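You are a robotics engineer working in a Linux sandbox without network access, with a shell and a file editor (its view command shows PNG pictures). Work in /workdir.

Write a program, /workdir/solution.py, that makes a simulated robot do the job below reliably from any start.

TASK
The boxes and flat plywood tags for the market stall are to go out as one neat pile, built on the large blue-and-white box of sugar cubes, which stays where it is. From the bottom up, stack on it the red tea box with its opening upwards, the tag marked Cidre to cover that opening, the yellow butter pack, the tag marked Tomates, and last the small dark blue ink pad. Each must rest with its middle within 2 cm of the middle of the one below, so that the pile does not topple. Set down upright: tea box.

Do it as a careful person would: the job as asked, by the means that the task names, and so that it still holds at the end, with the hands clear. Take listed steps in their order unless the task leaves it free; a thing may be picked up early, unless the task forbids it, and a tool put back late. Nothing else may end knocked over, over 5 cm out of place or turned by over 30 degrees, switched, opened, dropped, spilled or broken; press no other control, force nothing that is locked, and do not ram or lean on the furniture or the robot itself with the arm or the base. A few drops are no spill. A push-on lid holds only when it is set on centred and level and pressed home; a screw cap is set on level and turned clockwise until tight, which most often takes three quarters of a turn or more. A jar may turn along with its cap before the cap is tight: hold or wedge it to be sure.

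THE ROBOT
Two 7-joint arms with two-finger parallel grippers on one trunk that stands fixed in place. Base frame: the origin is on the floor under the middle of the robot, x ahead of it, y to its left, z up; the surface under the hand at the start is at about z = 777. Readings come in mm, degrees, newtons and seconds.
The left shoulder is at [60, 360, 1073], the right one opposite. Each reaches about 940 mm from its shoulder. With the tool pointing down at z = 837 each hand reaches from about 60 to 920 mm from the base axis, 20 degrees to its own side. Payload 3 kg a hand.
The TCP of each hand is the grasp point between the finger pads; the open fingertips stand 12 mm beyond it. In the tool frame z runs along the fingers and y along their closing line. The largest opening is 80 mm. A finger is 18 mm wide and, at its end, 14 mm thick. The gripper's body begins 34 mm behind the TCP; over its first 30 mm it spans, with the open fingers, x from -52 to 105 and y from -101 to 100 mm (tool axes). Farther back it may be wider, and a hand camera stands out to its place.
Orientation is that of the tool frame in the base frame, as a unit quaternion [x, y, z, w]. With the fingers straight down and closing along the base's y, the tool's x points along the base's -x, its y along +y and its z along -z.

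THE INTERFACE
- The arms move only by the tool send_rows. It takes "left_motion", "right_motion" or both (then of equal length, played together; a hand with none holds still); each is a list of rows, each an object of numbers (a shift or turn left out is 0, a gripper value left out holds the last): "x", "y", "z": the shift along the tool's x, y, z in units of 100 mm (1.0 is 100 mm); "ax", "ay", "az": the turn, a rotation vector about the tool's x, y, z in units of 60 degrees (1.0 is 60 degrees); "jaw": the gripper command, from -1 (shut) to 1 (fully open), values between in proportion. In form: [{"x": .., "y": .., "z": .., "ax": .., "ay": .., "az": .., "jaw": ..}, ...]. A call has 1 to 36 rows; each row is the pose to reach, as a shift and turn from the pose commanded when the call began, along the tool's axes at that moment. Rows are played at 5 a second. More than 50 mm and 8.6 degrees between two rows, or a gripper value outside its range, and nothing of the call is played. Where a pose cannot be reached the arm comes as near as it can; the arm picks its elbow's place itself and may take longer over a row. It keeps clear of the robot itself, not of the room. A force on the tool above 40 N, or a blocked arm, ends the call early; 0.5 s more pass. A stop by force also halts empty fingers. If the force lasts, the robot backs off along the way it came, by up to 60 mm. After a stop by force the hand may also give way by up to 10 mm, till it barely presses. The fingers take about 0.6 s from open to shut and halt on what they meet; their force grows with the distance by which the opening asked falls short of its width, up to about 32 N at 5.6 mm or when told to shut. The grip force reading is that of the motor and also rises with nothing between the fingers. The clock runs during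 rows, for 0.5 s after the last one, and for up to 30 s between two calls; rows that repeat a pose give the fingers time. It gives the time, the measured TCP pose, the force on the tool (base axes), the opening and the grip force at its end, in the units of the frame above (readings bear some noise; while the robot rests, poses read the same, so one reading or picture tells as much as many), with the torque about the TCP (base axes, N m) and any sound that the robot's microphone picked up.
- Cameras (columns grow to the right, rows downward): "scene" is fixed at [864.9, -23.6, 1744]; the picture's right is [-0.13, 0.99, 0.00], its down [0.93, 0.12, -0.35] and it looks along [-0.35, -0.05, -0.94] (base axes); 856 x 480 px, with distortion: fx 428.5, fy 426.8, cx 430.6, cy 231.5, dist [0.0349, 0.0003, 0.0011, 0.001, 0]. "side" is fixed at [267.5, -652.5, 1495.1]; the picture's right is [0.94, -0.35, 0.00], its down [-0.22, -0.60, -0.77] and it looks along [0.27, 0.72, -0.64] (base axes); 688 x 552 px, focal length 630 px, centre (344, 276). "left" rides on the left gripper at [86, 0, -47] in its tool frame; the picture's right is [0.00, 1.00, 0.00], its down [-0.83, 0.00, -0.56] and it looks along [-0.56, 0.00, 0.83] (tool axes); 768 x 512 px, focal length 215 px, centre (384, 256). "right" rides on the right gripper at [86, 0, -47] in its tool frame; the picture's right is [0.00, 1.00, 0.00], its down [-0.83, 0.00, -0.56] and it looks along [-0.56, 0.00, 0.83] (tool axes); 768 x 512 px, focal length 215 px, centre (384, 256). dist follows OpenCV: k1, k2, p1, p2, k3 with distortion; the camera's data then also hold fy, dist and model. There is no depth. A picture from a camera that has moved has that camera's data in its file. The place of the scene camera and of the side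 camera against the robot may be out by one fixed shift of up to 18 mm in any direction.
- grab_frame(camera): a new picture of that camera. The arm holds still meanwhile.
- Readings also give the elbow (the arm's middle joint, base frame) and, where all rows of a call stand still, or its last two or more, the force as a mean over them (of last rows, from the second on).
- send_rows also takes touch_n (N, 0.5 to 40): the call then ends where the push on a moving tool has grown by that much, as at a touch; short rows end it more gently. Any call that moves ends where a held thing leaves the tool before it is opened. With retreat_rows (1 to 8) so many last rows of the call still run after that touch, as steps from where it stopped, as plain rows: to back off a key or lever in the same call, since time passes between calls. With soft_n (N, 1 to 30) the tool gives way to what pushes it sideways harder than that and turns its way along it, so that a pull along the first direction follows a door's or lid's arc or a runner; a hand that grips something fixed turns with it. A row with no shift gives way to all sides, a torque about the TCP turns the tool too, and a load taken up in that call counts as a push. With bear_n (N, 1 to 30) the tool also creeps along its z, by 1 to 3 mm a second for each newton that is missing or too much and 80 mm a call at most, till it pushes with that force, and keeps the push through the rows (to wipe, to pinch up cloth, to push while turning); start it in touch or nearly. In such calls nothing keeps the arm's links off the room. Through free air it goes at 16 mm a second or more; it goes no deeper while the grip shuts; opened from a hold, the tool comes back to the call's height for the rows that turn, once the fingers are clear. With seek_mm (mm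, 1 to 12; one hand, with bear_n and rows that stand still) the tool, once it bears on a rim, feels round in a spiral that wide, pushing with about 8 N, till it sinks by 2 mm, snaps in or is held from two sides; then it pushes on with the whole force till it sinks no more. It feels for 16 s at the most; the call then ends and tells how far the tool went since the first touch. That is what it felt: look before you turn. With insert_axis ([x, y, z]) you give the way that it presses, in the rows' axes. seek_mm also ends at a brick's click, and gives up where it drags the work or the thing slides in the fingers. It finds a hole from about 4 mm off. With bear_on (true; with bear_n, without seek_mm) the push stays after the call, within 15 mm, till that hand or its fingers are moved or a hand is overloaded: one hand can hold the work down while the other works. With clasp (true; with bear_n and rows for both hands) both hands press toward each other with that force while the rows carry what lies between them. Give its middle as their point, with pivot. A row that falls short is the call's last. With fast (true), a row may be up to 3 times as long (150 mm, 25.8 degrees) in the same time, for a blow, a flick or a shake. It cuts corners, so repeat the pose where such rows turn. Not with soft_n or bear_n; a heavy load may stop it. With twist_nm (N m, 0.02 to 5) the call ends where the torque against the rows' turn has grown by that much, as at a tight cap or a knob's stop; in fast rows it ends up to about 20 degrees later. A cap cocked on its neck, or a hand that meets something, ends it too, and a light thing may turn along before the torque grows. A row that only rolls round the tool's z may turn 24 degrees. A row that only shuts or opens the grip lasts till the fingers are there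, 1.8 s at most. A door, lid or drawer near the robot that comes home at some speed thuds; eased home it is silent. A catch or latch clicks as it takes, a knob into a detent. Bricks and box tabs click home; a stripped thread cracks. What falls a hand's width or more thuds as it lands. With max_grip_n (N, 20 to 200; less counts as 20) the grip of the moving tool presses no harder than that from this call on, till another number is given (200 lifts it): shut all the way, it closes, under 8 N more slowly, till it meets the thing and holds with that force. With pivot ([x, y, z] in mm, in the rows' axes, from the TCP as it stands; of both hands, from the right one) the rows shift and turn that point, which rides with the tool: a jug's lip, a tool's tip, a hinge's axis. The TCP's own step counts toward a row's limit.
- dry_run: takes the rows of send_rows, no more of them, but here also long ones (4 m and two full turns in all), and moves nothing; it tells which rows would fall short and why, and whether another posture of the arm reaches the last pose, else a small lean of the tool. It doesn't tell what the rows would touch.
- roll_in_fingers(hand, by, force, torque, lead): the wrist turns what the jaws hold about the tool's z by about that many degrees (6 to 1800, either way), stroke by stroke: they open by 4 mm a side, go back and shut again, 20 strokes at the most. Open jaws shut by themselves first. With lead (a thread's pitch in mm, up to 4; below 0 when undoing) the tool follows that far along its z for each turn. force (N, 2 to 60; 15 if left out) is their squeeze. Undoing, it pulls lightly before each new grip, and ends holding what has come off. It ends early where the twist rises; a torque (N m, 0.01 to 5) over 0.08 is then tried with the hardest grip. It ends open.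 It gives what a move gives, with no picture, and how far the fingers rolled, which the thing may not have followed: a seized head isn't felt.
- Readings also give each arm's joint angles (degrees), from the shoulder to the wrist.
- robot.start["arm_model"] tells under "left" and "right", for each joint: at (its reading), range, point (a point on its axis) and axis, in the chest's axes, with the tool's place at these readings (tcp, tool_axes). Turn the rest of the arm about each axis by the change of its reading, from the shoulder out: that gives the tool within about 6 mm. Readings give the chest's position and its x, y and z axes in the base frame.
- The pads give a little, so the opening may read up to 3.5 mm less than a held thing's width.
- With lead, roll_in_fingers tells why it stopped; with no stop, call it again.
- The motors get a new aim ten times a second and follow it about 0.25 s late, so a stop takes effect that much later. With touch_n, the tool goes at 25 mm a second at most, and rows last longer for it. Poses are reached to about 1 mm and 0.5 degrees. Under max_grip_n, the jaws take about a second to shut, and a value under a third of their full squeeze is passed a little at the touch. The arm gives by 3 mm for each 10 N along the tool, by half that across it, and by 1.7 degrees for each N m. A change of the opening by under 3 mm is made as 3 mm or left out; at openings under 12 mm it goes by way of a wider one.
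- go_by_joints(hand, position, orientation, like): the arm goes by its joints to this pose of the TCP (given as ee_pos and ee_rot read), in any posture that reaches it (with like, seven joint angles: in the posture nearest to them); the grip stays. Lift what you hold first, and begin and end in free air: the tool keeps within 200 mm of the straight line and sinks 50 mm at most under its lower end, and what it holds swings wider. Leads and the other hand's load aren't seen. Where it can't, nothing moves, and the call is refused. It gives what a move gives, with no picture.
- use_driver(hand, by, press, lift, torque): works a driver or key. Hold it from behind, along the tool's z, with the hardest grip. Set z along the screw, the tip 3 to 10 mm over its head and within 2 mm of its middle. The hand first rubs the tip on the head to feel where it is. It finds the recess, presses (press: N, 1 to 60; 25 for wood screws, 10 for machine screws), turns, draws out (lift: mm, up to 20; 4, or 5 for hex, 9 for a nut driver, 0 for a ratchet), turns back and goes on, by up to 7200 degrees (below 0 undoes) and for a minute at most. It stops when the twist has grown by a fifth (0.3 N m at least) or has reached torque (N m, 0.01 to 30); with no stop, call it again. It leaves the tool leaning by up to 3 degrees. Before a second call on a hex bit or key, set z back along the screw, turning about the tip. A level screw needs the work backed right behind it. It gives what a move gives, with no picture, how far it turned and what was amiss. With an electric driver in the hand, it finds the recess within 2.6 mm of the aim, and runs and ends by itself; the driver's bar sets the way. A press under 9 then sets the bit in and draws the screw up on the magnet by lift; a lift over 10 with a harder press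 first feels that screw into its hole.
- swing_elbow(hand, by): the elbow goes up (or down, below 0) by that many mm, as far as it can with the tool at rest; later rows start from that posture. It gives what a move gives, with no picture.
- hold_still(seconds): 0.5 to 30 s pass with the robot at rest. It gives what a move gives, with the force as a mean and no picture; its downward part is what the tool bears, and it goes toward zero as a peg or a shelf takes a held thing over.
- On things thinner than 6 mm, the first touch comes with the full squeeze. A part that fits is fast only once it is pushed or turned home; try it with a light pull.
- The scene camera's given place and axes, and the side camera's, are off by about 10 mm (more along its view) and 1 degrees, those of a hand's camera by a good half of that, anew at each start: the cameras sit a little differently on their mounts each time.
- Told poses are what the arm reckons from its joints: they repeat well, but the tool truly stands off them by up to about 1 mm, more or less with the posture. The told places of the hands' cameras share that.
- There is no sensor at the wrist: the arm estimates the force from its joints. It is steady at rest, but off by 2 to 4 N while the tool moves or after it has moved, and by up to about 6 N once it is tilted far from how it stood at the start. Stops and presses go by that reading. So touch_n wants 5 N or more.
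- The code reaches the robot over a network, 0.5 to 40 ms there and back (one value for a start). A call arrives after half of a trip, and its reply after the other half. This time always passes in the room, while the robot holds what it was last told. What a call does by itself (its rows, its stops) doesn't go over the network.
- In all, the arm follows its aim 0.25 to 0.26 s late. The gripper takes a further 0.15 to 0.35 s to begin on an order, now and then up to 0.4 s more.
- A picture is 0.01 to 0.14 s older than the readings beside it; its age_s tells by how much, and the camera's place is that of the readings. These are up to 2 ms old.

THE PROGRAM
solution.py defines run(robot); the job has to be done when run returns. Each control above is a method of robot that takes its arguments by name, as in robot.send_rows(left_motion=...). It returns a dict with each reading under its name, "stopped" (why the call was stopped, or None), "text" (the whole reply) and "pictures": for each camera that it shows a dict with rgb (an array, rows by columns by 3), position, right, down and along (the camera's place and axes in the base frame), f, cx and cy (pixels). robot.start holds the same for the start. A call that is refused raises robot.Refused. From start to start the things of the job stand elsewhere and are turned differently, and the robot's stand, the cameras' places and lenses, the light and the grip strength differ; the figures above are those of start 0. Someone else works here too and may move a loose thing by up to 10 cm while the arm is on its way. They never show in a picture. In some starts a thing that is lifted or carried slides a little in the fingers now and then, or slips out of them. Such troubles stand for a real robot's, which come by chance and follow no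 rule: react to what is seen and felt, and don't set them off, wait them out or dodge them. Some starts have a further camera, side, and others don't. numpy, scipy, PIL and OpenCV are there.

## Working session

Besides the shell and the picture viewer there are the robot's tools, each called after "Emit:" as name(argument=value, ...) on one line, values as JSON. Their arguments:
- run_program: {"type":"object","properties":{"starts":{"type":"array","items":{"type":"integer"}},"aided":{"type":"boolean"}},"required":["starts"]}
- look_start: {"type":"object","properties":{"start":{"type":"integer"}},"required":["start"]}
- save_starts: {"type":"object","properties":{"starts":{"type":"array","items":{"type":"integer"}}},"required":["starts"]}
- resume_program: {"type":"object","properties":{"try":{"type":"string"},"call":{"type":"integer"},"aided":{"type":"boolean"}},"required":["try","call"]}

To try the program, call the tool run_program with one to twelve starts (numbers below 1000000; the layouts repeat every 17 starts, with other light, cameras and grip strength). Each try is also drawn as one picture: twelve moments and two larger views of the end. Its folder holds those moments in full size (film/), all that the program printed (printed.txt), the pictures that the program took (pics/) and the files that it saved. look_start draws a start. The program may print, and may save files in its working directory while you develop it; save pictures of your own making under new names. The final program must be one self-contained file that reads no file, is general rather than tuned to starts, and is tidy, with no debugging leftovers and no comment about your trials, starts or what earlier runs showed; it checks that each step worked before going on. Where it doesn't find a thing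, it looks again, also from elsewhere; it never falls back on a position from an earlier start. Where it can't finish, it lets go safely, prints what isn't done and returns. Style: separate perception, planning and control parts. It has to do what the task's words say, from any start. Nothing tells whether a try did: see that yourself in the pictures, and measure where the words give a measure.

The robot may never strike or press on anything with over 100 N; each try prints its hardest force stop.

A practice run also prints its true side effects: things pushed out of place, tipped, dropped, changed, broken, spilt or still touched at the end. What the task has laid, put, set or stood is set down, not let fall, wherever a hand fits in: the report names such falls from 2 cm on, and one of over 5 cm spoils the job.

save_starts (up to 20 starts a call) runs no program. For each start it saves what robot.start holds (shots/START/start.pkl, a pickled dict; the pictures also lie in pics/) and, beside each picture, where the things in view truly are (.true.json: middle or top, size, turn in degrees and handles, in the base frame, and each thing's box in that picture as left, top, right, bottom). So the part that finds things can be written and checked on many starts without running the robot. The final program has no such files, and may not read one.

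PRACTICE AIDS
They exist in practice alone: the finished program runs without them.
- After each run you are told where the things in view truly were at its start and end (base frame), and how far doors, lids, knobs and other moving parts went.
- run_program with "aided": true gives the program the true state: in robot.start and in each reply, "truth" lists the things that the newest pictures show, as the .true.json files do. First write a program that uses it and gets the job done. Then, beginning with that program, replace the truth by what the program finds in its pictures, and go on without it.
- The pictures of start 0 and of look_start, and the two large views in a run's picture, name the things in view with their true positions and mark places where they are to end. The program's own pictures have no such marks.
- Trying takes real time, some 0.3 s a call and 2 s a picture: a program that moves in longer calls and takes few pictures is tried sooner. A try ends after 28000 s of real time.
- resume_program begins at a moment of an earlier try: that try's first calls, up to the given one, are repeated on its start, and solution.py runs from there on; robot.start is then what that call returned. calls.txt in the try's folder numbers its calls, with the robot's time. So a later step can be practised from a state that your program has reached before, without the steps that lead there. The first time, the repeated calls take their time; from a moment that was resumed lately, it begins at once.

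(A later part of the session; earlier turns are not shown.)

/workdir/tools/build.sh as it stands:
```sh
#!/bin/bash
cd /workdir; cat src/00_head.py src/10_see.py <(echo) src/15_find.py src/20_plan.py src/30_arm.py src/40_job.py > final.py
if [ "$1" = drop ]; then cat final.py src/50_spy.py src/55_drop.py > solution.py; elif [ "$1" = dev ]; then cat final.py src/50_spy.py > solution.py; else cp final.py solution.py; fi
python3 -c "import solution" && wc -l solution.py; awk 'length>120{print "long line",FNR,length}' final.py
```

Emit:
run_program(starts=[110,111,112,113,114,115,116,117,118,119,120,121])

```text
start 110: the program ran to its end; ended at 355 s after 281 calls; force stops 0; side effects: none; picture: runs/021_start110/film.png
truly, at the start (base frame, mm): tea box middle [830.0, -184.0, 809.0], turned -45.0 degrees; sugar box middle [613.0, -199.0, 797.0], turned 41.0 degrees; plywood crate tag middle [592.0, 34.0, 771.0], turned -45.0 degrees; butter pack middle [504.0, -421.0, 790.0], turned -45.0 degrees; plywood crate tag middle [524.0, -86.0, 771.0], turned -45.0 degrees; ink pad middle [301.0, -99.0, 777.0], turned -45.0 degrees; clothes peg jaw middle [660.0, 107.0, 775.0], turned to -0.0 degrees (shut 0.0, open 17.0); clothes peg middle [690.0, 63.0, 775.0], turned 30.0 degrees; clothes peg jaw middle [694.0, 55.0, 775.0], turned to -0.0 degrees (shut 0.0, open 17.0); clothes peg middle [668.0, 110.0, 775.0], turned -65.0 degrees; sink light switch middle [696.0, -538.0, 1111.0], turned to -0.0 degrees (shut 0.0, open 50.0); clothes peg jaw middle [662.0, 168.0, 775.0], turned to -0.0 degrees (shut 0.0, open 17.0); clothes peg middle [665.0, 176.0, 775.0], turned -15.0 degrees; brown door handle middle [550.0, -717.0, 1041.0], turned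 to -0.0 degrees (shut 0.0, open 35.0); clothes peg jaw middle [732.0, 155.0, 775.0], turned to -0.0 degrees (shut 0.0, open 17.0); clothes peg middle [737.0, 162.0, 775.0], turned -35.0 degrees
truly, at the end (base frame, mm): tea box middle [615.0, -198.0, 863.0], turned 41.0 degrees; sugar box middle [613.0, -199.0, 797.0], turned 41.0 degrees; plywood crate tag middle [614.0, -198.0, 903.0], turned 42.0 degrees; butter pack middle [613.0, -200.0, 925.0], turned 41.0 degrees; plywood crate tag middle [614.0, -198.0, 946.0], turned 40.0 degrees; ink pad middle [613.0, -198.0, 954.0], turned -140.0 degrees; sink light switch middle [696.0, -538.0, 1111.0], turned to -0.0 degrees (shut 0.0, open 50.0); brown door handle middle [550.0, -717.0, 1041.0], turned to -0.0 degrees (shut 0.0, open 35.0)
truly, parts that move: clothes peg jaw turns from 0 (shut) to 17 (open) degrees: -0 at the start, -0 to -0 on the way, -0 at the end; clothes peg jaw turns from 0 (shut) to 17 (open) degrees: -0 at the start, -0 to -0 on the way, -0 at the end; sink light switch turns from 0 (shut) to 50 (open) degrees: -0 at the start, -0 to -0 on the way, -0 at the end; clothes peg jaw turns from 0 (shut) to 17 (open) degrees: -0 at the start, -0 to -0 on the way, -0 at the end; brown door handle turns from 0 (shut) to 35 (open) degrees: -0 at the start, -0 to -0 on the way, -0 at the end; clothes peg jaw turns from 0 (shut) to 17 (open) degrees: -0 at the start, -0 to -0 on the way, -0 at the end
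Setback with the tea box: stopped in row 4 (right hand): the held thing left the tool; the commanded pose is now the measured one
Setback with the tea box: stopped in row 2 (right hand): the held thing left the tool; the commanded pose is now the measured one
Setback with the tag Tomates: there is nothing between the fingers
The pile stands.

start 111: the program ran to its end; ended at 365 s after 299 calls; force stops 0; side effects: none; picture: runs/021_start111/film.png
truly, at the start (base frame, mm): tea box middle [698.0, 653.0, 825.0], turned -4.0 degrees; sugar box middle [658.0, 318.0, 813.0], turned 44.0 degrees; plywood crate tag middle [410.0, 331.0, 788.0], turned -4.0 degrees; butter pack middle [635.0, 152.0, 806.0], turned -4.0 degrees; plywood crate tag middle [456.0, 468.0, 788.0], turned -4.0 degrees; ink pad middle [446.0, 214.0, 793.0], turned -4.0 degrees; clothes peg middle [439.0, 631.0, 791.0], turned 26.0 degrees; clothes peg jaw middle [442.0, 623.0, 791.0], turned to -0.0 degrees (shut 0.0, open 17.0); clothes peg middle [503.0, 668.0, 791.0], turned 6.0 degrees; clothes peg jaw middle [503.0, 659.0, 791.0], turned to -0.0 degrees (shut 0.0, open 17.0); clothes peg middle [485.0, 584.0, 791.0], turned -24.0 degrees; clothes peg jaw middle [480.0, 576.0, 791.0], turned to -0.0 degrees (shut 0.0, open 17.0)
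truly, at the end (base frame, mm): tea box middle [659.0, 320.0, 879.0], turned 44.0 degrees; sugar box middle [658.0, 318.0, 813.0], turned 44.0 degrees; plywood crate tag middle [657.0, 318.0, 919.0], turned 44.0 degrees; butter pack middle [656.0, 317.0, 941.0], turned 44.0 degrees; plywood crate tag middle [656.0, 317.0, 962.0], turned 43.0 degrees; ink pad middle [656.0, 317.0, 971.0], turned 43.0 degrees; clothes peg middle [439.0, 631.0, 791.0], turned 26.0 degrees; clothes peg jaw middle [442.0, 623.0, 791.0], turned to -0.0 degrees (shut 0.0, open 17.0); clothes peg jaw middle [480.0, 576.0, 791.0], turned to -0.0 degrees (shut 0.0, open 17.0); clothes peg middle [485.0, 584.0, 791.0], turned -24.0 degrees; clothes peg middle [503.0, 668.0, 791.0], turned 6.0 degrees; clothes peg jaw middle [503.0, 659.0, 791.0], turned to -0.0 degrees (shut 0.0, open 17.0)
truly, parts that move: clothes peg jaw turns from 0 (shut) to 17 (open) degrees: -0 at the start, -0 to -0 on the way, -0 at the end; clothes peg jaw turns from 0 (shut) to 17 (open) degrees: -0 at the start, -0 to -0 on the way, -0 at the end; clothes peg jaw turns from 0 (shut) to 17 (open) degrees: -0 at the start, -0 to -0 on the way, -0 at the end; clothes peg jaw turns from 0 (shut) to 17 (open) degrees: -0 at the start, -0 to -0 on the way, -0 at the end; clothes peg jaw turns from 0 (shut) to 17 (open) degrees: -0 at the start, -0 to -0 on the way, -0 at the end
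Setback with the tag Cidre: stopped in row 5 (left hand): the held thing left the tool; the commanded pose is now the measured one
Setback with the tag Cidre: stopped in row 10 (left hand): the held thing left the tool; the commanded pose is now the measured one
Setback with the tag Cidre: stopped in row 10 (left hand): the held thing left the tool; the commanded pose is now the measured one
The pile stands.

start 112: the program ran to its end; ended at 268 s after 226 calls; force stops 0; side effects: none; picture: runs/021_start112/film.png
truly, at the start (base frame, mm): tea box middle [737.0, 637.0, 825.0], turned -3.0 degrees; sugar box middle [488.0, 439.0, 813.0], turned 132.0 degrees; plywood crate tag middle [341.0, 196.0, 787.0], turned -3.0 degrees; butter pack middle [690.0, 284.0, 806.0], turned -3.0 degrees; plywood crate tag middle [534.0, 643.0, 787.0], turned -3.0 degrees; ink pad middle [595.0, 210.0, 793.0], turned -3.0 degrees; sink light switch middle [873.0, 118.0, 1127.0], turned to -0.0 degrees (shut 0.0, open 50.0); brown door handle middle [882.0, -113.0, 1058.0], turned to -0.0 degrees (shut 0.0, open 35.0); clothes peg middle [479.0, 729.0, 791.0], turned 72.0 degrees; clothes peg jaw middle [487.0, 725.0, 791.0], turned to -0.0 degrees (shut 0.0, open 17.0); clothes peg jaw middle [427.0, 743.0, 791.0], turned to -0.0 degrees (shut 0.0, open 17.0); clothes peg middle [431.0, 751.0, 791.0], turned -23.0 degrees; clothes peg jaw middle [388.0, 790.0, 791.0], turned to -0.0 degrees (shut 0.0, open 17.0); clothes peg middle [385.0, 799.0, 791.0], turned 27.0 degrees; clothes peg jaw middle [449.0, 826.0, 791.0], turned to -0.0 degrees (shut 0.0, open 17.0); ashtray middle [835.0, 160.0, 830.0], turned -3.0 degrees
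truly, at the end (base frame, mm): tea box middle [489.0, 438.0, 879.0], turned -49.0 degrees; sugar box middle [488.0, 439.0, 813.0], turned 132.0 degrees; plywood crate tag middle [488.0, 440.0, 919.0], turned -48.0 degrees; butter pack middle [489.0, 440.0, 941.0], turned -48.0 degrees; plywood crate tag middle [489.0, 440.0, 962.0], turned -48.0 degrees; ink pad middle [489.0, 441.0, 970.0], turned -48.0 degrees; clothes peg jaw middle [388.0, 790.0, 791.0], turned to -0.0 degrees (shut 0.0, open 17.0); clothes peg middle [385.0, 799.0, 791.0], turned 27.0 degrees; clothes peg jaw middle [427.0, 743.0, 791.0], turned to -0.0 degrees (shut 0.0, open 17.0); clothes peg middle [431.0, 751.0, 791.0], turned -23.0 degrees; clothes peg middle [479.0, 729.0, 791.0], turned 72.0 degrees; clothes peg jaw middle [487.0, 725.0, 791.0], turned to -0.0 degrees (shut 0.0, open 17.0); clothes peg jaw middle [449.0, 826.0, 791.0], turned to -0.0 degrees (shut 0.0, open 17.0); clothes peg middle [449.0, 835.0, 791.0], turned 7.0 degrees
truly, parts that move: sink light switch turns from 0 (shut) to 50 (open) degrees: -0 at the start, -0 to -0 on the way, -0 at the end; brown door handle turns from 0 (shut) to 35 (open) degrees: -0 at the start, -0 to -0 on the way, -0 at the end; clothes peg jaw turns from 0 (shut) to 17 (open) degrees: -0 at the start, -0 to -0 on the way, -0 at the end; clothes peg jaw turns from 0 (shut) to 17 (open) degrees: -0 at the start, -0 to -0 on the way, -0 at the end; clothes peg jaw turns from 0 (shut) to 17 (open) degrees: -0 at the start, -0 to -0 on the way, -0 at the end; clothes peg jaw turns from 0 (shut) to 17 (open) degrees: -0 at the start, -0 to -0 on the way, -0 at the end
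The pile stands.

start 113: the program ran to its end; ended at 243 s after 191 calls; force stops 0; side effects: none; picture: runs/021_start113/film.png
truly, at the start (base frame, mm): tea box middle [727.0, 734.0, 808.0], turned -5.0 degrees; sugar box middle [645.0, 289.0, 796.0], turned 3.0 degrees; plywood crate tag middle [391.0, 216.0, 771.0], turned -5.0 degrees; butter pack middle [543.0, 143.0, 789.0], turned -5.0 degrees; plywood crate tag middle [375.0, 356.0, 771.0], turned -5.0 degrees; ink pad middle [427.0, 132.0, 776.0], turned -5.0 degrees; clothes peg middle [413.0, 657.0, 774.0], turned 25.0 degrees; clothes peg jaw middle [416.0, 648.0, 774.0], turned to -0.0 degrees (shut 0.0, open 17.0); sink light switch middle [896.0, 157.0, 1110.0], turned to -0.0 degrees (shut 0.0, open 50.0); clothes peg middle [478.0, 692.0, 774.0], turned 5.0 degrees; clothes peg jaw middle [478.0, 683.0, 774.0], turned to -0.0 degrees (shut 0.0, open 17.0); clothes peg middle [458.0, 608.0, 774.0], turned -25.0 degrees; clothes peg jaw middle [453.0, 600.0, 774.0], turned to -0.0 degrees (shut 0.0, open 17.0); brown door handle middle [898.0, -74.0, 1041.0], turned to -0.0 degrees (shut 0.0, open 35.0); ashtray middle [860.0, 200.0, 813.0], turned -5.0 degrees; date stamp middle [773.0, 397.0, 805.0], turned -5.0 degrees
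truly, at the end (base frame, mm): tea box middle [647.0, 289.0, 862.0], turned 2.0 degrees; sugar box middle [645.0, 289.0, 796.0], turned 3.0 degrees; plywood crate tag middle [645.0, 288.0, 903.0], turned 3.0 degrees; butter pack middle [644.0, 289.0, 924.0], turned 3.0 degrees; plywood crate tag middle [645.0, 288.0, 945.0], turned 3.0 degrees; ink pad middle [644.0, 289.0, 954.0], turned 3.0 degrees; clothes peg middle [413.0, 657.0, 774.0], turned 25.0 degrees; clothes peg jaw middle [416.0, 648.0, 774.0], turned to -0.0 degrees (shut 0.0, open 17.0); clothes peg jaw middle [453.0, 600.0, 774.0], turned to -0.0 degrees (shut 0.0, open 17.0); clothes peg middle [458.0, 608.0, 774.0], turned -25.0 degrees; clothes peg jaw middle [478.0, 683.0, 774.0], turned to -0.0 degrees (shut 0.0, open 17.0); clothes peg middle [478.0, 692.0, 774.0], turned 5.0 degrees
truly, parts that move: clothes peg jaw turns from 0 (shut) to 17 (open) degrees: -0 at the start, -0 to -0 on the way, -0 at the end; sink light switch turns from 0 (shut) to 50 (open) degrees: -0 at the start, -0 to -0 on the way, -0 at the end; clothes peg jaw turns from 0 (shut) to 17 (open) degrees: -0 at the start, -0 to -0 on the way, -0 at the end; clothes peg jaw turns from 0 (shut) to 17 (open) degrees: -0 at the start, -0 to -0 on the way, -0 at the end; brown door handle turns from 0 (shut) to 35 (open) degrees: -0 at the start, -0 to -0 on the way, -0 at the end; clothes peg jaw turns from 0 (shut) to 17 (open) degrees: -0 at the start, -0 to -0 on the way, -0 at the end; clothes peg jaw turns from 0 (shut) to 17 (open) degrees: -0 at the start, -0 to -0 on the way, -0 at the end
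The pile stands.

start 114: the program ran to its end; ended at 437 s after 334 calls; force stops 2, the hardest at 44 N; side effects: none; picture: runs/021_start114/film.png
truly, at the start (base frame, mm): tea box middle [574.0, 822.0, 827.0], turned 6.0 degrees; sugar box middle [537.0, 370.0, 815.0], turned -7.0 degrees; plywood crate tag middle [271.0, 221.0, 789.0], turned 6.0 degrees; butter pack middle [574.0, 233.0, 808.0], turned 6.0 degrees; plywood crate tag middle [334.0, 493.0, 789.0], turned 6.0 degrees; ink pad middle [246.0, 299.0, 795.0], turned 6.0 degrees; clothes peg middle [258.0, 687.0, 793.0], turned 36.0 degrees; clothes peg jaw middle [262.0, 679.0, 793.0], turned to -0.0 degrees (shut 0.0, open 17.0); clothes peg middle [315.0, 734.0, 793.0], turned 15.0 degrees; clothes peg jaw middle [317.0, 725.0, 793.0], turned to -0.0 degrees (shut 0.0, open 17.0); clothes peg middle [311.0, 648.0, 793.0], turned -15.0 degrees; clothes peg jaw middle [308.0, 639.0, 793.0], turned to -0.0 degrees (shut 0.0, open 17.0); clothes peg middle [361.0, 633.0, 793.0], turned 80.0 degrees; clothes peg jaw middle [370.0, 631.0, 793.0], turned to -0.0 degrees (shut 0.0, open 17.0); brown door handle middle [872.0, 52.0, 1060.0], turned to -0.0 degrees (shut 0.0, open 35.0); sink light switch middle [827.0, 279.0, 1129.0], turned to -0.0 degrees (shut 0.0, open 50.0)
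truly, at the end (base frame, mm): tea box middle [540.0, 371.0, 881.0], turned -7.0 degrees; sugar box middle [537.0, 370.0, 815.0], turned -7.0 degrees; plywood crate tag middle [538.0, 371.0, 921.0], turned -7.0 degrees; butter pack middle [538.0, 371.0, 943.0], turned -7.0 degrees; plywood crate tag middle [539.0, 371.0, 964.0], turned -7.0 degrees; ink pad middle [538.0, 371.0, 972.0], turned -6.0 degrees; clothes peg middle [258.0, 687.0, 793.0], turned 36.0 degrees; clothes peg jaw middle [262.0, 679.0, 793.0], turned to -0.0 degrees (shut 0.0, open 17.0); clothes peg middle [311.0, 648.0, 793.0], turned -15.0 degrees; clothes peg middle [315.0, 734.0, 793.0], turned 15.0 degrees; clothes peg jaw middle [308.0, 639.0, 793.0], turned to -0.0 degrees (shut 0.0, open 17.0); clothes peg jaw middle [317.0, 725.0, 793.0], turned to -0.0 degrees (shut 0.0, open 17.0); clothes peg middle [361.0, 633.0, 793.0], turned 80.0 degrees; clothes peg jaw middle [370.0, 631.0, 793.0], turned to -0.0 degrees (shut 0.0, open 17.0)
truly, parts that move: clothes peg jaw turns from 0 (shut) to 17 (open) degrees: -0 at the start, -0 to -0 on the way, -0 at the end; clothes peg jaw turns from 0 (shut) to 17 (open) degrees: -0 at the start, -0 to -0 on the way, -0 at the end; clothes peg jaw turns from 0 (shut) to 17 (open) degrees: -0 at the start, -0 to -0 on the way, -0 at the end; clothes peg jaw turns from 0 (shut) to 17 (open) degrees: -0 at the start, -0 to -0 on the way, -0 at the end; brown door handle turns from 0 (shut) to 35 (open) degrees: -0 at the start, -0 to -0 on the way, -0 at the end; sink light switch turns from 0 (shut) to 50 (open) degrees: -0 at the start, -0 to -0 on the way, -0 at the end; clothes peg jaw turns from 0 (shut) to 17 (open) degrees: -0 at the start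, -0 to -0 on the way, -0 at the end
Setback with the butter pack: stopped in row 3 (left hand): the held thing left the tool; the commanded pose is now the measured one
Setback with the tag Cidre: stopped in row 16 (left hand): the force on the tool passed its limit at 44 N (the readings are from after the stop); the commanded pose is now the measured one
Setback with the ink pad: stopped in row 7 (left hand): the held thing left the tool; the commanded pose is now the measured one
The pile stands.

start 115: the program ran to its end; ended at 390 s after 347 calls; force stops 0; side effects: none; picture: runs/021_start115/film.png
truly, at the start (base frame, mm): tea box middle [692.0, 658.0, 813.0], turned -1.0 degrees; sugar box middle [665.0, 521.0, 801.0], turned 173.0 degrees; plywood crate tag middle [370.0, 372.0, 775.0], turned -1.0 degrees; butter pack middle [655.0, 195.0, 794.0], turned -1.0 degrees; plywood crate tag middle [449.0, 451.0, 775.0], turned -1.0 degrees; ink pad middle [294.0, 158.0, 781.0], turned -1.0 degrees; clothes peg middle [490.0, 566.0, 779.0], turned 74.0 degrees; clothes peg jaw middle [499.0, 563.0, 779.0], turned to -0.0 degrees (shut 0.0, open 17.0); clothes peg jaw middle [439.0, 577.0, 779.0], turned to -0.0 degrees (shut 0.0, open 17.0); clothes peg middle [443.0, 586.0, 779.0], turned -21.0 degrees; clothes peg jaw middle [397.0, 623.0, 779.0], turned to -0.0 degrees (shut 0.0, open 17.0); clothes peg middle [394.0, 631.0, 779.0], turned 29.0 degrees; clothes peg jaw middle [458.0, 661.0, 779.0], turned to -0.0 degrees (shut 0.0, open 17.0); clothes peg middle [457.0, 670.0, 779.0], turned 9.0 degrees; sink light switch middle [861.0, 107.0, 1115.0], turned to -0.0 degrees (shut 0.0, open 50.0); ashtray middle [822.0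, 148.0, 818.0], turned -1.0 degrees
truly, at the end (base frame, mm): tea box middle [666.0, 520.0, 867.0], turned -8.0 degrees; sugar box middle [665.0, 521.0, 801.0], turned 173.0 degrees; plywood crate tag middle [666.0, 519.0, 907.0], turned -7.0 degrees; butter pack middle [665.0, 520.0, 928.0], turned -7.0 degrees; plywood crate tag middle [665.0, 521.0, 950.0], turned -6.0 degrees; ink pad middle [665.0, 520.0, 958.0], turned -6.0 degrees; clothes peg middle [394.0, 631.0, 779.0], turned 29.0 degrees; clothes peg jaw middle [397.0, 623.0, 779.0], turned to -0.0 degrees (shut 0.0, open 17.0); clothes peg middle [443.0, 586.0, 779.0], turned -21.0 degrees; clothes peg jaw middle [439.0, 577.0, 779.0], turned to -0.0 degrees (shut 0.0, open 17.0); clothes peg middle [457.0, 670.0, 779.0], turned 9.0 degrees; clothes peg jaw middle [458.0, 661.0, 779.0], turned to -0.0 degrees (shut 0.0, open 17.0); clothes peg middle [490.0, 566.0, 779.0], turned 74.0 degrees
truly, parts that move: clothes peg jaw turns from 0 (shut) to 17 (open) degrees: -0 at the start, -0 to -0 on the way, -0 at the end; clothes peg jaw turns from 0 (shut) to 17 (open) degrees: -0 at the start, -0 to -0 on the way, -0 at the end; clothes peg jaw turns from 0 (shut) to 17 (open) degrees: -0 at the start, -0 to -0 on the way, -0 at the end; clothes peg jaw turns from 0 (shut) to 17 (open) degrees: -0 at the start, -0 to -0 on the way, -0 at the end; sink light switch turns from 0 (shut) to 50 (open) degrees: -0 at the start, -0 to -0 on the way, -0 at the end; brown door handle turns from 0 (shut) to 35 (open) degrees: -0 at the start, -0 to -0 on the way, -0 at the end; clothes peg jaw turns from 0 (shut) to 17 (open) degrees: -0 at the start, -0 to -0 on the way, -0 at the end
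Setback with the tea box: the tea box does not show where it should be
Setback with the tea box: stopped in row 3 (left hand): the held thing left the tool; the commanded pose is now the measured one
Setback with the tea box: the sugar box does not show where it should be
Setback with the tea box: the tea box does not show where it should be
Setback with the butter pack: the butter pack does not show where it should be
The pile stands.

start 116: the program ran to its end; ended at 275 s after 231 calls; force stops 0; side effects: none; picture: runs/021_start116/film.png
truly, at the start (base frame, mm): tea box middle [844.0, 120.0, 824.0], turned -38.0 degrees; sugar box middle [694.0, -169.0, 812.0], turned 150.0 degrees; plywood crate tag middle [463.0, -112.0, 787.0], turned -38.0 degrees; butter pack middle [705.0, -322.0, 805.0], turned -38.0 degrees; plywood crate tag middle [578.0, 20.0, 787.0], turned -38.0 degrees; ink pad middle [548.0, -276.0, 792.0], turned -38.0 degrees; ashtray middle [806.0, -395.0, 829.0], turned -38.0 degrees; date stamp middle [851.0, -168.0, 821.0], turned -38.0 degrees
truly, at the end (base frame, mm): tea box middle [695.0, -169.0, 878.0], turned -31.0 degrees; sugar box middle [694.0, -169.0, 812.0], turned 150.0 degrees; plywood crate tag middle [694.0, -168.0, 919.0], turned -30.0 degrees; butter pack middle [692.0, -167.0, 940.0], turned -30.0 degrees; plywood crate tag middle [694.0, -166.0, 962.0], turned -30.0 degrees; ink pad middle [694.0, -165.0, 970.0], turned -29.0 degrees; brown door handle middle [689.0, -646.0, 1057.0], turned to -0.0 degrees (shut 0.0, open 35.0)
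truly, parts that move: clothes peg jaw turns from 0 (shut) to 17 (open) degrees: -0 at the start, -0 to -0 on the way, -0 at the end; clothes peg jaw turns from 0 (shut) to 17 (open) degrees: -0 at the start, -0 to -0 on the way, -0 at the end; clothes peg jaw turns from 0 (shut) to 17 (open) degrees: -0 at the start, -0 to -0 on the way, -0 at the end; clothes peg jaw turns from 0 (shut) to 17 (open) degrees: -0 at the start, -0 to -0 on the way, -0 at the end; clothes peg jaw turns from 0 (shut) to 17 (open) degrees: -0 at the start, -0 to -0 on the way, -0 at the end; brown door handle turns from 0 (shut) to 35 (open) degrees: -0 at the start, -0 to -0 on the way, -0 at the end
Setback with the ink pad: stopped in row 3 (right hand): the held thing left the tool; the commanded pose is now the measured one
Setback with the ink pad: stopped in row 3 (right hand): the held thing left the tool; the commanded pose is now the measured one
The pile stands.

start 117: the program ran to its end; ended at 265 s after 210 calls; force stops 0; side effects: none; picture: runs/021_start117/film.png
truly, at the start (base frame, mm): tea box middle [681.0, 688.0, 816.0], turned -3.0 degrees; sugar box middle [577.0, 537.0, 804.0], turned 94.0 degrees; plywood crate tag middle [418.0, 276.0, 778.0], turned -3.0 degrees; butter pack middle [514.0, 392.0, 797.0], turned -3.0 degrees; plywood crate tag middle [328.0, 531.0, 778.0], turned -3.0 degrees; ink pad middle [480.0, 106.0, 784.0], turned -3.0 degrees; sink light switch middle [863.0, 134.0, 1118.0], turned to -0.0 degrees (shut 0.0, open 50.0); brown door handle middle [874.0, -97.0, 1048.0], turned to -0.0 degrees (shut 0.0, open 35.0); clothes peg jaw middle [411.0, 763.0, 782.0], turned to -0.0 degrees (shut 0.0, open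 17.0); clothes peg middle [463.0, 751.0, 782.0], turned 72.0 degrees; clothes peg middle [415.0, 771.0, 782.0], turned -23.0 degrees; clothes peg jaw middle [471.0, 747.0, 782.0], turned to -0.0 degrees (shut 0.0, open 17.0); clothes peg jaw middle [372.0, 810.0, 782.0], turned to -0.0 degrees (shut 0.0, open 17.0)
truly, at the end (base frame, mm): tea box middle [577.0, 538.0, 870.0], turned 94.0 degrees; sugar box middle [577.0, 537.0, 804.0], turned 94.0 degrees; plywood crate tag middle [575.0, 538.0, 910.0], turned 94.0 degrees; butter pack middle [574.0, 537.0, 931.0], turned 94.0 degrees; plywood crate tag middle [573.0, 538.0, 953.0], turned 94.0 degrees; ink pad middle [573.0, 538.0, 961.0], turned 94.0 degrees; clothes peg jaw middle [372.0, 810.0, 782.0], turned to -0.0 degrees (shut 0.0, open 17.0); clothes peg middle [368.0, 818.0, 782.0], turned 27.0 degrees; clothes peg jaw middle [411.0, 763.0, 782.0], turned to -0.0 degrees (shut 0.0, open 17.0); clothes peg middle [415.0, 771.0, 782.0], turned -23.0 degrees
truly, parts that move: sink light switch turns from 0 (shut) to 50 (open) degrees: -0 at the start, -0 to -0 on the way, -0 at the end; brown door handle turns from 0 (shut) to 35 (open) degrees: -0 at the start, -0 to -0 on the way, -0 at the end; clothes peg jaw turns from 0 (shut) to 17 (open) degrees: -0 at the start, -0 to -0 on the way, -0 at the end; clothes peg jaw turns from 0 (shut) to 17 (open) degrees: -0 at the start, -0 to -0 on the way, -0 at the end; clothes peg jaw turns from 0 (shut) to 17 (open) degrees: -0 at the start, -0 to -0 on the way, -0 at the end; clothes peg jaw turns from 0 (shut) to 17 (open) degrees: -0 at the start, -0 to -0 on the way, -0 at the end
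Setback with the butter pack: the butter pack does not show where it should be
The pile stands.

start 118: the program ran to its end; ended at 388 s after 254 calls; force stops 0; side effects: none; picture: runs/021_start118/film.png
truly, at the start (base frame, mm): tea box middle [926.0, 107.0, 808.0], turned -38.0 degrees; sugar box middle [818.0, -22.0, 796.0], turned -132.0 degrees; plywood crate tag middle [593.0, 98.0, 770.0], turned -38.0 degrees; butter pack middle [640.0, -329.0, 789.0], turned -38.0 degrees; plywood crate tag middle [453.0, 48.0, 770.0], turned -38.0 degrees; ink pad middle [510.0, -247.0, 776.0], turned -38.0 degrees; clothes peg jaw middle [776.0, 306.0, 774.0], turned to -0.0 degrees (shut 0.0, open 17.0); clothes peg middle [785.0, 310.0, 774.0], turned -58.0 degrees; clothes peg middle [812.0, 266.0, 774.0], turned 37.0 degrees; clothes peg jaw middle [817.0, 258.0, 774.0], turned to -0.0 degrees (shut 0.0, open 17.0); clothes peg jaw middle [771.0, 367.0, 774.0], turned to -0.0 degrees (shut 0.0, open 17.0); clothes peg middle [773.0, 376.0, 774.0], turned -8.0 degrees; clothes peg jaw middle [842.0, 362.0, 774.0], turned to -0.0 degrees (shut 0.0, open 17.0); clothes peg middle [847.0, 370.0, 774.0], turned -28.0 degrees; ashtray middle [776.0, -412.0, 813.0], turned -38.0 degrees; brown door handle middle [660.0, -664.0, 1040.0], turned to -0.0 degrees (shut 0.0, open 35.0)
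truly, at the end (base frame, mm): tea box middle [820.0, -22.0, 862.0], turned 48.0 degrees; sugar box middle [818.0, -23.0, 796.0], turned -131.0 degrees; plywood crate tag middle [818.0, -23.0, 902.0], turned 48.0 degrees; butter pack middle [818.0, -24.0, 924.0], turned 48.0 degrees; plywood crate tag middle [819.0, -24.0, 945.0], turned -132.0 degrees; ink pad middle [819.0, -23.0, 953.0], turned 49.0 degrees; brown door handle middle [660.0, -664.0, 1040.0], turned to -0.0 degrees (shut 0.0, open 35.0)
truly, parts that move: clothes peg jaw turns from 0 (shut) to 17 (open) degrees: -0 at the start, -0 to -0 on the way, -0 at the end; clothes peg jaw turns from 0 (shut) to 17 (open) degrees: -0 at the start, -0 to -0 on the way, -0 at the end; clothes peg jaw turns from 0 (shut) to 17 (open) degrees: -0 at the start, -0 to -0 on the way, -0 at the end; clothes peg jaw turns from 0 (shut) to 17 (open) degrees: -0 at the start, -0 to -0 on the way, -0 at the end; brown door handle turns from 0 (shut) to 35 (open) degrees: -0 at the start, -0 to -0 on the way, -0 at the end; clothes peg jaw turns from 0 (shut) to 17 (open) degrees: -0 at the start, -0 to -0 on the way, -0 at the end
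Setback with the ink pad: the ink pad does not show where it should be
Setback with the ink pad: the ink pad does not show where it should be
The pile stands.

start 119: the program ran to its end; ended at 268 s after 226 calls; force stops 0; side effects: tea box was let fall 2 cm into its place; picture: runs/021_start119/film.png
truly, at the start (base frame, mm): tea box middle [855.0, 28.0, 816.0], turned -49.0 degrees; sugar box middle [702.0, -85.0, 804.0], turned -50.0 degrees; plywood crate tag middle [413.0, -27.0, 778.0], turned -49.0 degrees; butter pack middle [741.0, -286.0, 797.0], turned -49.0 degrees; plywood crate tag middle [629.0, 158.0, 778.0], turned -49.0 degrees; ink pad middle [399.0, -109.0, 784.0], turned -49.0 degrees; clothes peg jaw middle [737.0, 171.0, 782.0], turned to -0.0 degrees (shut 0.0, open 17.0); clothes peg middle [746.0, 173.0, 782.0], turned -69.0 degrees; clothes peg middle [763.0, 126.0, 782.0], turned 26.0 degrees; clothes peg jaw middle [742.0, 232.0, 782.0], turned to -0.0 degrees (shut 0.0, open 17.0); clothes peg jaw middle [767.0, 117.0, 782.0], turned to -0.0 degrees (shut 0.0, open 17.0); clothes peg middle [746.0, 240.0, 782.0], turned -19.0 degrees; clothes peg jaw middle [811.0, 215.0, 782.0], turned to -0.0 degrees (shut 0.0, open 17.0); clothes peg middle [817.0, 221.0, 782.0], turned -39.0 degrees; ashtray middle [741.0, -471.0, 821.0], turned -49.0 degrees; date stamp middle [831.0, -195.0, 813.0], turned -49.0 degrees
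truly, at the end (base frame, mm): tea box middle [697.0, -79.0, 870.0], turned -51.0 degrees; sugar box middle [702.0, -85.0, 804.0], turned -50.0 degrees; plywood crate tag middle [696.0, -79.0, 910.0], turned -50.0 degrees; butter pack middle [696.0, -78.0, 931.0], turned -50.0 degrees; plywood crate tag middle [696.0, -77.0, 953.0], turned -50.0 degrees; ink pad middle [695.0, -78.0, 961.0], turned -50.0 degrees; brown door handle middle [581.0, -697.0, 1048.0], turned to -0.0 degrees (shut 0.0, open 35.0)
truly, parts that move: clothes peg jaw turns from 0 (shut) to 17 (open) degrees: -0 at the start, -0 to -0 on the way, -0 at the end; clothes peg jaw turns from 0 (shut) to 17 (open) degrees: -0 at the start, -0 to -0 on the way, -0 at the end; clothes peg jaw turns from 0 (shut) to 17 (open) degrees: -0 at the start, -0 to -0 on the way, -0 at the end; clothes peg jaw turns from 0 (shut) to 17 (open) degrees: -0 at the start, -0 to -0 on the way, -0 at the end; clothes peg jaw turns from 0 (shut) to 17 (open) degrees: -0 at the start, -0 to -0 on the way, -0 at the end; brown door handle turns from 0 (shut) to 35 (open) degrees: -0 at the start, -0 to -0 on the way, -0 at the end
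Setback with the tea box: the tea box does not show where it should be
The pile stands.

start 120: the program ran to its end; ended at 300 s after 225 calls; force stops 0; side effects: none; picture: runs/021_start120/film.png
truly, at the start (base frame, mm): tea box middle [769.0, 572.0, 810.0], turned -5.0 degrees; sugar box middle [334.0, 493.0, 798.0], turned -98.0 degrees; plywood crate tag middle [369.0, 183.0, 772.0], turned -5.0 degrees; butter pack middle [754.0, 365.0, 791.0], turned -5.0 degrees; plywood crate tag middle [574.0, 647.0, 772.0], turned -5.0 degrees; ink pad middle [390.0, 100.0, 778.0], turned -5.0 degrees; clothes peg jaw middle [507.0, 690.0, 776.0], turned to -0.0 degrees (shut 0.0, open 17.0); clothes peg middle [499.0, 694.0, 776.0], turned 70.0 degrees; clothes peg jaw middle [447.0, 709.0, 776.0], turned to -0.0 degrees (shut 0.0, open 17.0); clothes peg middle [452.0, 717.0, 776.0], turned -25.0 degrees; clothes peg jaw middle [410.0, 757.0, 776.0], turned to -0.0 degrees (shut 0.0, open 17.0); clothes peg middle [406.0, 766.0, 776.0], turned 25.0 degrees; ashtray middle [842.0, 102.0, 815.0], turned -5.0 degrees; date stamp middle [770.0, 511.0, 807.0], turned -5.0 degrees; clothes peg jaw middle [471.0, 792.0, 776.0], turned to -0.0 degrees (shut 0.0, open 17.0)
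truly, at the end (base frame, mm): tea box middle [333.0, 493.0, 864.0], turned -98.0 degrees; sugar box middle [334.0, 493.0, 798.0], turned -98.0 degrees; plywood crate tag middle [334.0, 493.0, 904.0], turned 82.0 degrees; butter pack middle [333.0, 492.0, 926.0], turned 82.0 degrees; plywood crate tag middle [333.0, 492.0, 947.0], turned 81.0 degrees; ink pad middle [334.0, 490.0, 955.0], turned 81.0 degrees; clothes peg middle [406.0, 766.0, 776.0], turned 25.0 degrees; clothes peg jaw middle [410.0, 757.0, 776.0], turned to -0.0 degrees (shut 0.0, open 17.0)
truly, parts that move: clothes peg jaw turns from 0 (shut) to 17 (open) degrees: -0 at the start, -0 to -0 on the way, -0 at the end; clothes peg jaw turns from 0 (shut) to 17 (open) degrees: -0 at the start, -0 to -0 on the way, -0 at the end; clothes peg jaw turns from 0 (shut) to 17 (open) degrees: -0 at the start, -0 to -0 on the way, -0 at the end; clothes peg jaw turns from 0 (shut) to 17 (open) degrees: -0 at the start, -0 to -0 on the way, -0 at the end; clothes peg jaw turns from 0 (shut) to 17 (open) degrees: -0 at the start, -0 to -0 on the way, -0 at the end
The pile stands.

start 121: the program ran to its end; ended at 229 s after 176 calls; force stops 0; side effects: none; picture: runs/021_start121/film.png
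truly, at the start (base frame, mm): tea box middle [731.0, 3.0, 808.0], turned -44.0 degrees; sugar box middle [679.0, -147.0, 796.0], turned 124.0 degrees; plywood crate tag middle [448.0, -133.0, 770.0], turned -44.0 degrees; butter pack middle [486.0, -284.0, 789.0], turned -44.0 degrees; plywood crate tag middle [647.0, 138.0, 770.0], turned -44.0 degrees; ink pad middle [356.0, -162.0, 776.0], turned -44.0 degrees; clothes peg jaw middle [730.0, 197.0, 774.0], turned to -0.0 degrees (shut 0.0, open 17.0); clothes peg middle [738.0, 200.0, 774.0], turned -64.0 degrees; clothes peg middle [761.0, 153.0, 774.0], turned 31.0 degrees; clothes peg jaw middle [765.0, 145.0, 774.0], turned to -0.0 degrees (shut 0.0, open 17.0); clothes peg jaw middle [731.0, 258.0, 774.0], turned to -0.0 degrees (shut 0.0, open 17.0); clothes peg middle [734.0, 266.0, 774.0], turned -14.0 degrees; clothes peg jaw middle [801.0, 246.0, 774.0], turned to -0.0 degrees (shut 0.0, open 17.0); clothes peg middle [806.0, 253.0, 774.0], turned -34.0 degrees; ashtray middle [792.0, -446.0, 813.0], turned -44.0 degrees
truly, at the end (base frame, mm): tea box middle [679.0, -148.0, 862.0], turned -56.0 degrees; sugar box middle [679.0, -147.0, 796.0], turned 124.0 degrees; plywood crate tag middle [679.0, -149.0, 902.0], turned -55.0 degrees; butter pack middle [680.0, -147.0, 924.0], turned -56.0 degrees; plywood crate tag middle [680.0, -148.0, 945.0], turned -56.0 degrees; ink pad middle [681.0, -148.0, 953.0], turned -56.0 degrees; brown door handle middle [650.0, -685.0, 1041.0], turned to -0.0 degrees (shut 0.0, open 35.0)
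truly, parts that move: clothes peg jaw turns from 0 (shut) to 17 (open) degrees: -0 at the start, -0 to -0 on the way, -0 at the end; clothes peg jaw turns from 0 (shut) to 17 (open) degrees: -0 at the start, -0 to -0 on the way, -0 at the end; clothes peg jaw turns from 0 (shut) to 17 (open) degrees: -0 at the start, -0 to -0 on the way, -0 at the end; clothes peg jaw turns from 0 (shut) to 17 (open) degrees: -0 at the start, -0 to -0 on the way, -0 at the end; brown door handle turns from 0 (shut) to 35 (open) degrees: -0 at the start, -0 to -0 on the way, -0 at the end
The pile stands.
```

View /workdir/runs/021_start114/film.png

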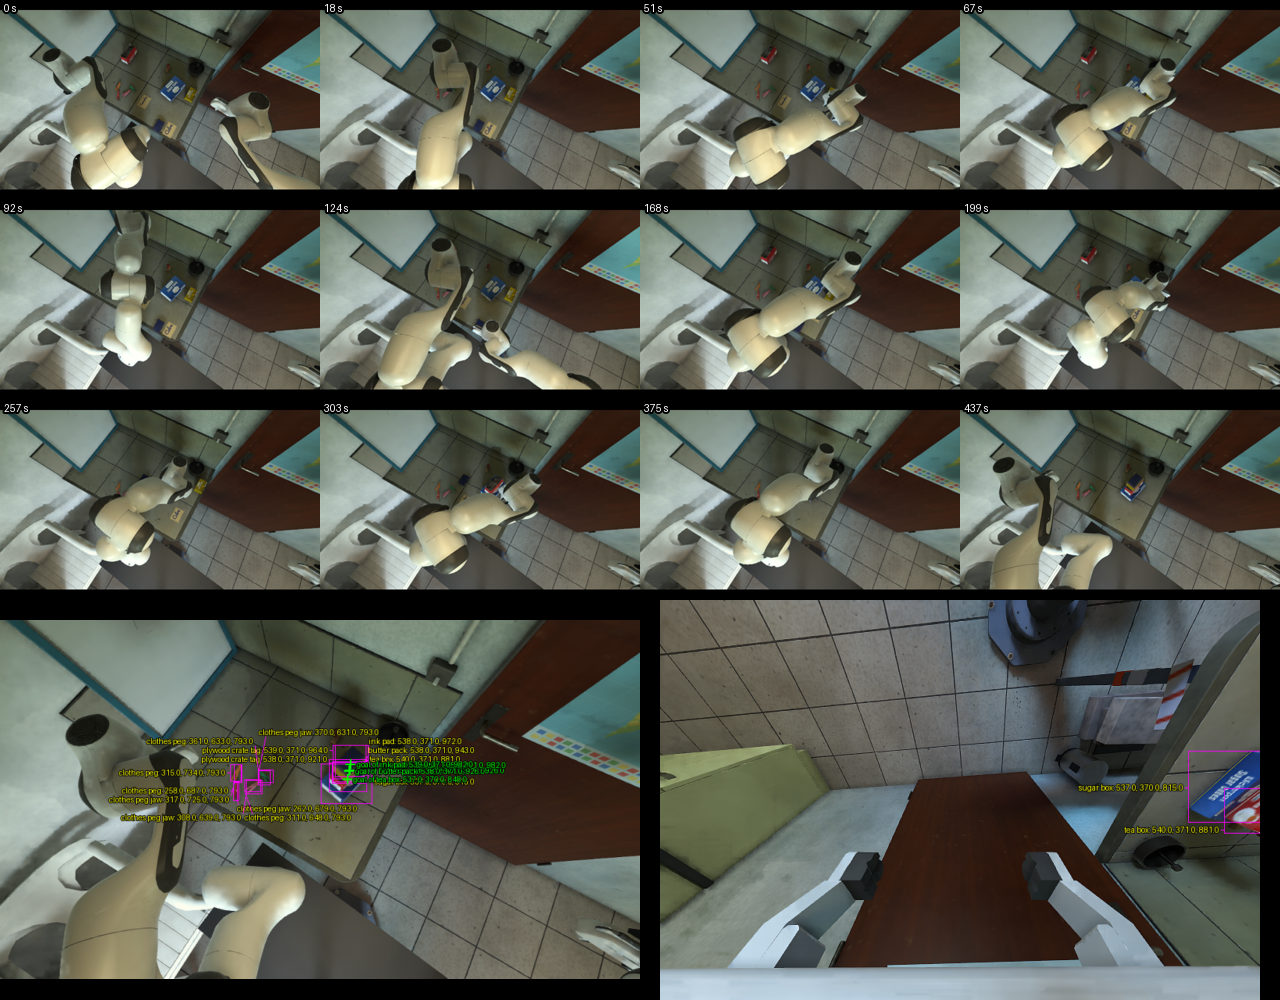

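```bash
cd /workdir && cp -r src src_bak6 && ls runs/021_start114/pics | head -8; ls runs/021_start114/pics | wc -l; df -h . | tail -1; tools/build.sh dev
```

```text
000_left.json
000_left.png
000_right.json
000_right.png
000_scene.json
000_scene.png
000_side.json
000_side.png
190
/dev/vda        252G  9.7G   72G  12% /
2138 solution.py
```

Emit:
run_program(starts=[114,119], aided=true)

```text
start 114: the program ran to its end; ended at 659 s after 438 calls; force stops 2, the hardest at 40 N; side effects: none; picture: runs/022_start114/film.png
truly, at the start (base frame, mm): tea box middle [574.0, 822.0, 827.0], turned 6.0 degrees; sugar box middle [537.0, 370.0, 815.0], turned -7.0 degrees; plywood crate tag middle [271.0, 221.0, 789.0], turned 6.0 degrees; butter pack middle [574.0, 233.0, 808.0], turned 6.0 degrees; plywood crate tag middle [334.0, 493.0, 789.0], turned 6.0 degrees; ink pad middle [246.0, 299.0, 795.0], turned 6.0 degrees; clothes peg middle [258.0, 687.0, 793.0], turned 36.0 degrees; clothes peg jaw middle [262.0, 679.0, 793.0], turned to -0.0 degrees (shut 0.0, open 17.0); clothes peg middle [315.0, 734.0, 793.0], turned 15.0 degrees; clothes peg jaw middle [317.0, 725.0, 793.0], turned to -0.0 degrees (shut 0.0, open 17.0); clothes peg middle [311.0, 648.0, 793.0], turned -15.0 degrees; clothes peg jaw middle [308.0, 639.0, 793.0], turned to -0.0 degrees (shut 0.0, open 17.0); clothes peg middle [361.0, 633.0, 793.0], turned 80.0 degrees; clothes peg jaw middle [370.0, 631.0, 793.0], turned to -0.0 degrees (shut 0.0, open 17.0); brown door handle middle [872.0, 52.0, 1060.0], turned to -0.0 degrees (shut 0.0, open 35.0); sink light switch middle [827.0, 279.0, 1129.0], turned to -0.0 degrees (shut 0.0, open 50.0)
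truly, at the end (base frame, mm): tea box middle [538.0, 369.0, 881.0], turned -7.0 degrees; sugar box middle [537.0, 370.0, 815.0], turned -7.0 degrees; plywood crate tag middle [537.0, 371.0, 921.0], turned -8.0 degrees; butter pack middle [537.0, 371.0, 943.0], turned -7.0 degrees; plywood crate tag middle [539.0, 372.0, 964.0], turned -8.0 degrees; ink pad middle [537.0, 372.0, 972.0], turned -7.0 degrees; clothes peg middle [258.0, 687.0, 793.0], turned 36.0 degrees; clothes peg jaw middle [262.0, 679.0, 793.0], turned to -0.0 degrees (shut 0.0, open 17.0); clothes peg middle [311.0, 648.0, 793.0], turned -15.0 degrees; clothes peg middle [315.0, 734.0, 793.0], turned 15.0 degrees; clothes peg jaw middle [308.0, 639.0, 793.0], turned to -0.0 degrees (shut 0.0, open 17.0); clothes peg jaw middle [317.0, 725.0, 793.0], turned to -0.0 degrees (shut 0.0, open 17.0); clothes peg middle [361.0, 633.0, 793.0], turned 80.0 degrees; clothes peg jaw middle [370.0, 631.0, 793.0], turned to -0.0 degrees (shut 0.0, open 17.0)
truly, parts that move: clothes peg jaw turns from 0 (shut) to 17 (open) degrees: -0 at the start, -0 to -0 on the way, -0 at the end; clothes peg jaw turns from 0 (shut) to 17 (open) degrees: -0 at the start, -0 to -0 on the way, -0 at the end; clothes peg jaw turns from 0 (shut) to 17 (open) degrees: -0 at the start, -0 to -0 on the way, -0 at the end; clothes peg jaw turns from 0 (shut) to 17 (open) degrees: -0 at the start, -0 to -0 on the way, -0 at the end; brown door handle turns from 0 (shut) to 35 (open) degrees: -0 at the start, -0 to -0 on the way, -0 at the end; sink light switch turns from 0 (shut) to 50 (open) degrees: -0 at the start, -0 to -0 on the way, -0 at the end; clothes peg jaw turns from 0 (shut) to 17 (open) degrees: -0 at the start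, -0 to -0 on the way, -0 at the end

start 119: the program ran to its end; ended at 388 s after 315 calls; force stops 0; side effects: none; picture: runs/022_start119/film.png
truly, at the start (base frame, mm): tea box middle [855.0, 28.0, 816.0], turned -49.0 degrees; sugar box middle [702.0, -85.0, 804.0], turned -50.0 degrees; plywood crate tag middle [413.0, -27.0, 778.0], turned -49.0 degrees; butter pack middle [741.0, -286.0, 797.0], turned -49.0 degrees; plywood crate tag middle [629.0, 158.0, 778.0], turned -49.0 degrees; ink pad middle [399.0, -109.0, 784.0], turned -49.0 degrees; clothes peg jaw middle [737.0, 171.0, 782.0], turned to -0.0 degrees (shut 0.0, open 17.0); clothes peg middle [746.0, 173.0, 782.0], turned -69.0 degrees; clothes peg middle [763.0, 126.0, 782.0], turned 26.0 degrees; clothes peg jaw middle [742.0, 232.0, 782.0], turned to -0.0 degrees (shut 0.0, open 17.0); clothes peg jaw middle [767.0, 117.0, 782.0], turned to -0.0 degrees (shut 0.0, open 17.0); clothes peg middle [746.0, 240.0, 782.0], turned -19.0 degrees; clothes peg jaw middle [811.0, 215.0, 782.0], turned to -0.0 degrees (shut 0.0, open 17.0); clothes peg middle [817.0, 221.0, 782.0], turned -39.0 degrees; ashtray middle [741.0, -471.0, 821.0], turned -49.0 degrees; date stamp middle [831.0, -195.0, 813.0], turned -49.0 degrees
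truly, at the end (base frame, mm): tea box middle [704.0, -87.0, 870.0], turned -50.0 degrees; sugar box middle [702.0, -85.0, 804.0], turned -50.0 degrees; plywood crate tag middle [704.0, -86.0, 910.0], turned -49.0 degrees; butter pack middle [703.0, -84.0, 931.0], turned -49.0 degrees; plywood crate tag middle [705.0, -83.0, 953.0], turned -49.0 degrees; ink pad middle [705.0, -83.0, 961.0], turned -49.0 degrees; brown door handle middle [581.0, -697.0, 1048.0], turned to -0.0 degrees (shut 0.0, open 35.0)
truly, parts that move: clothes peg jaw turns from 0 (shut) to 17 (open) degrees: -0 at the start, -0 to -0 on the way, -0 at the end; clothes peg jaw turns from 0 (shut) to 17 (open) degrees: -0 at the start, -0 to -0 on the way, -0 at the end; clothes peg jaw turns from 0 (shut) to 17 (open) degrees: -0 at the start, -0 to -0 on the way, -0 at the end; clothes peg jaw turns from 0 (shut) to 17 (open) degrees: -0 at the start, -0 to -0 on the way, -0 at the end; clothes peg jaw turns from 0 (shut) to 17 (open) degrees: -0 at the start, -0 to -0 on the way, -0 at the end; brown door handle turns from 0 (shut) to 35 (open) degrees: -0 at the start, -0 to -0 on the way, -0 at the end
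```

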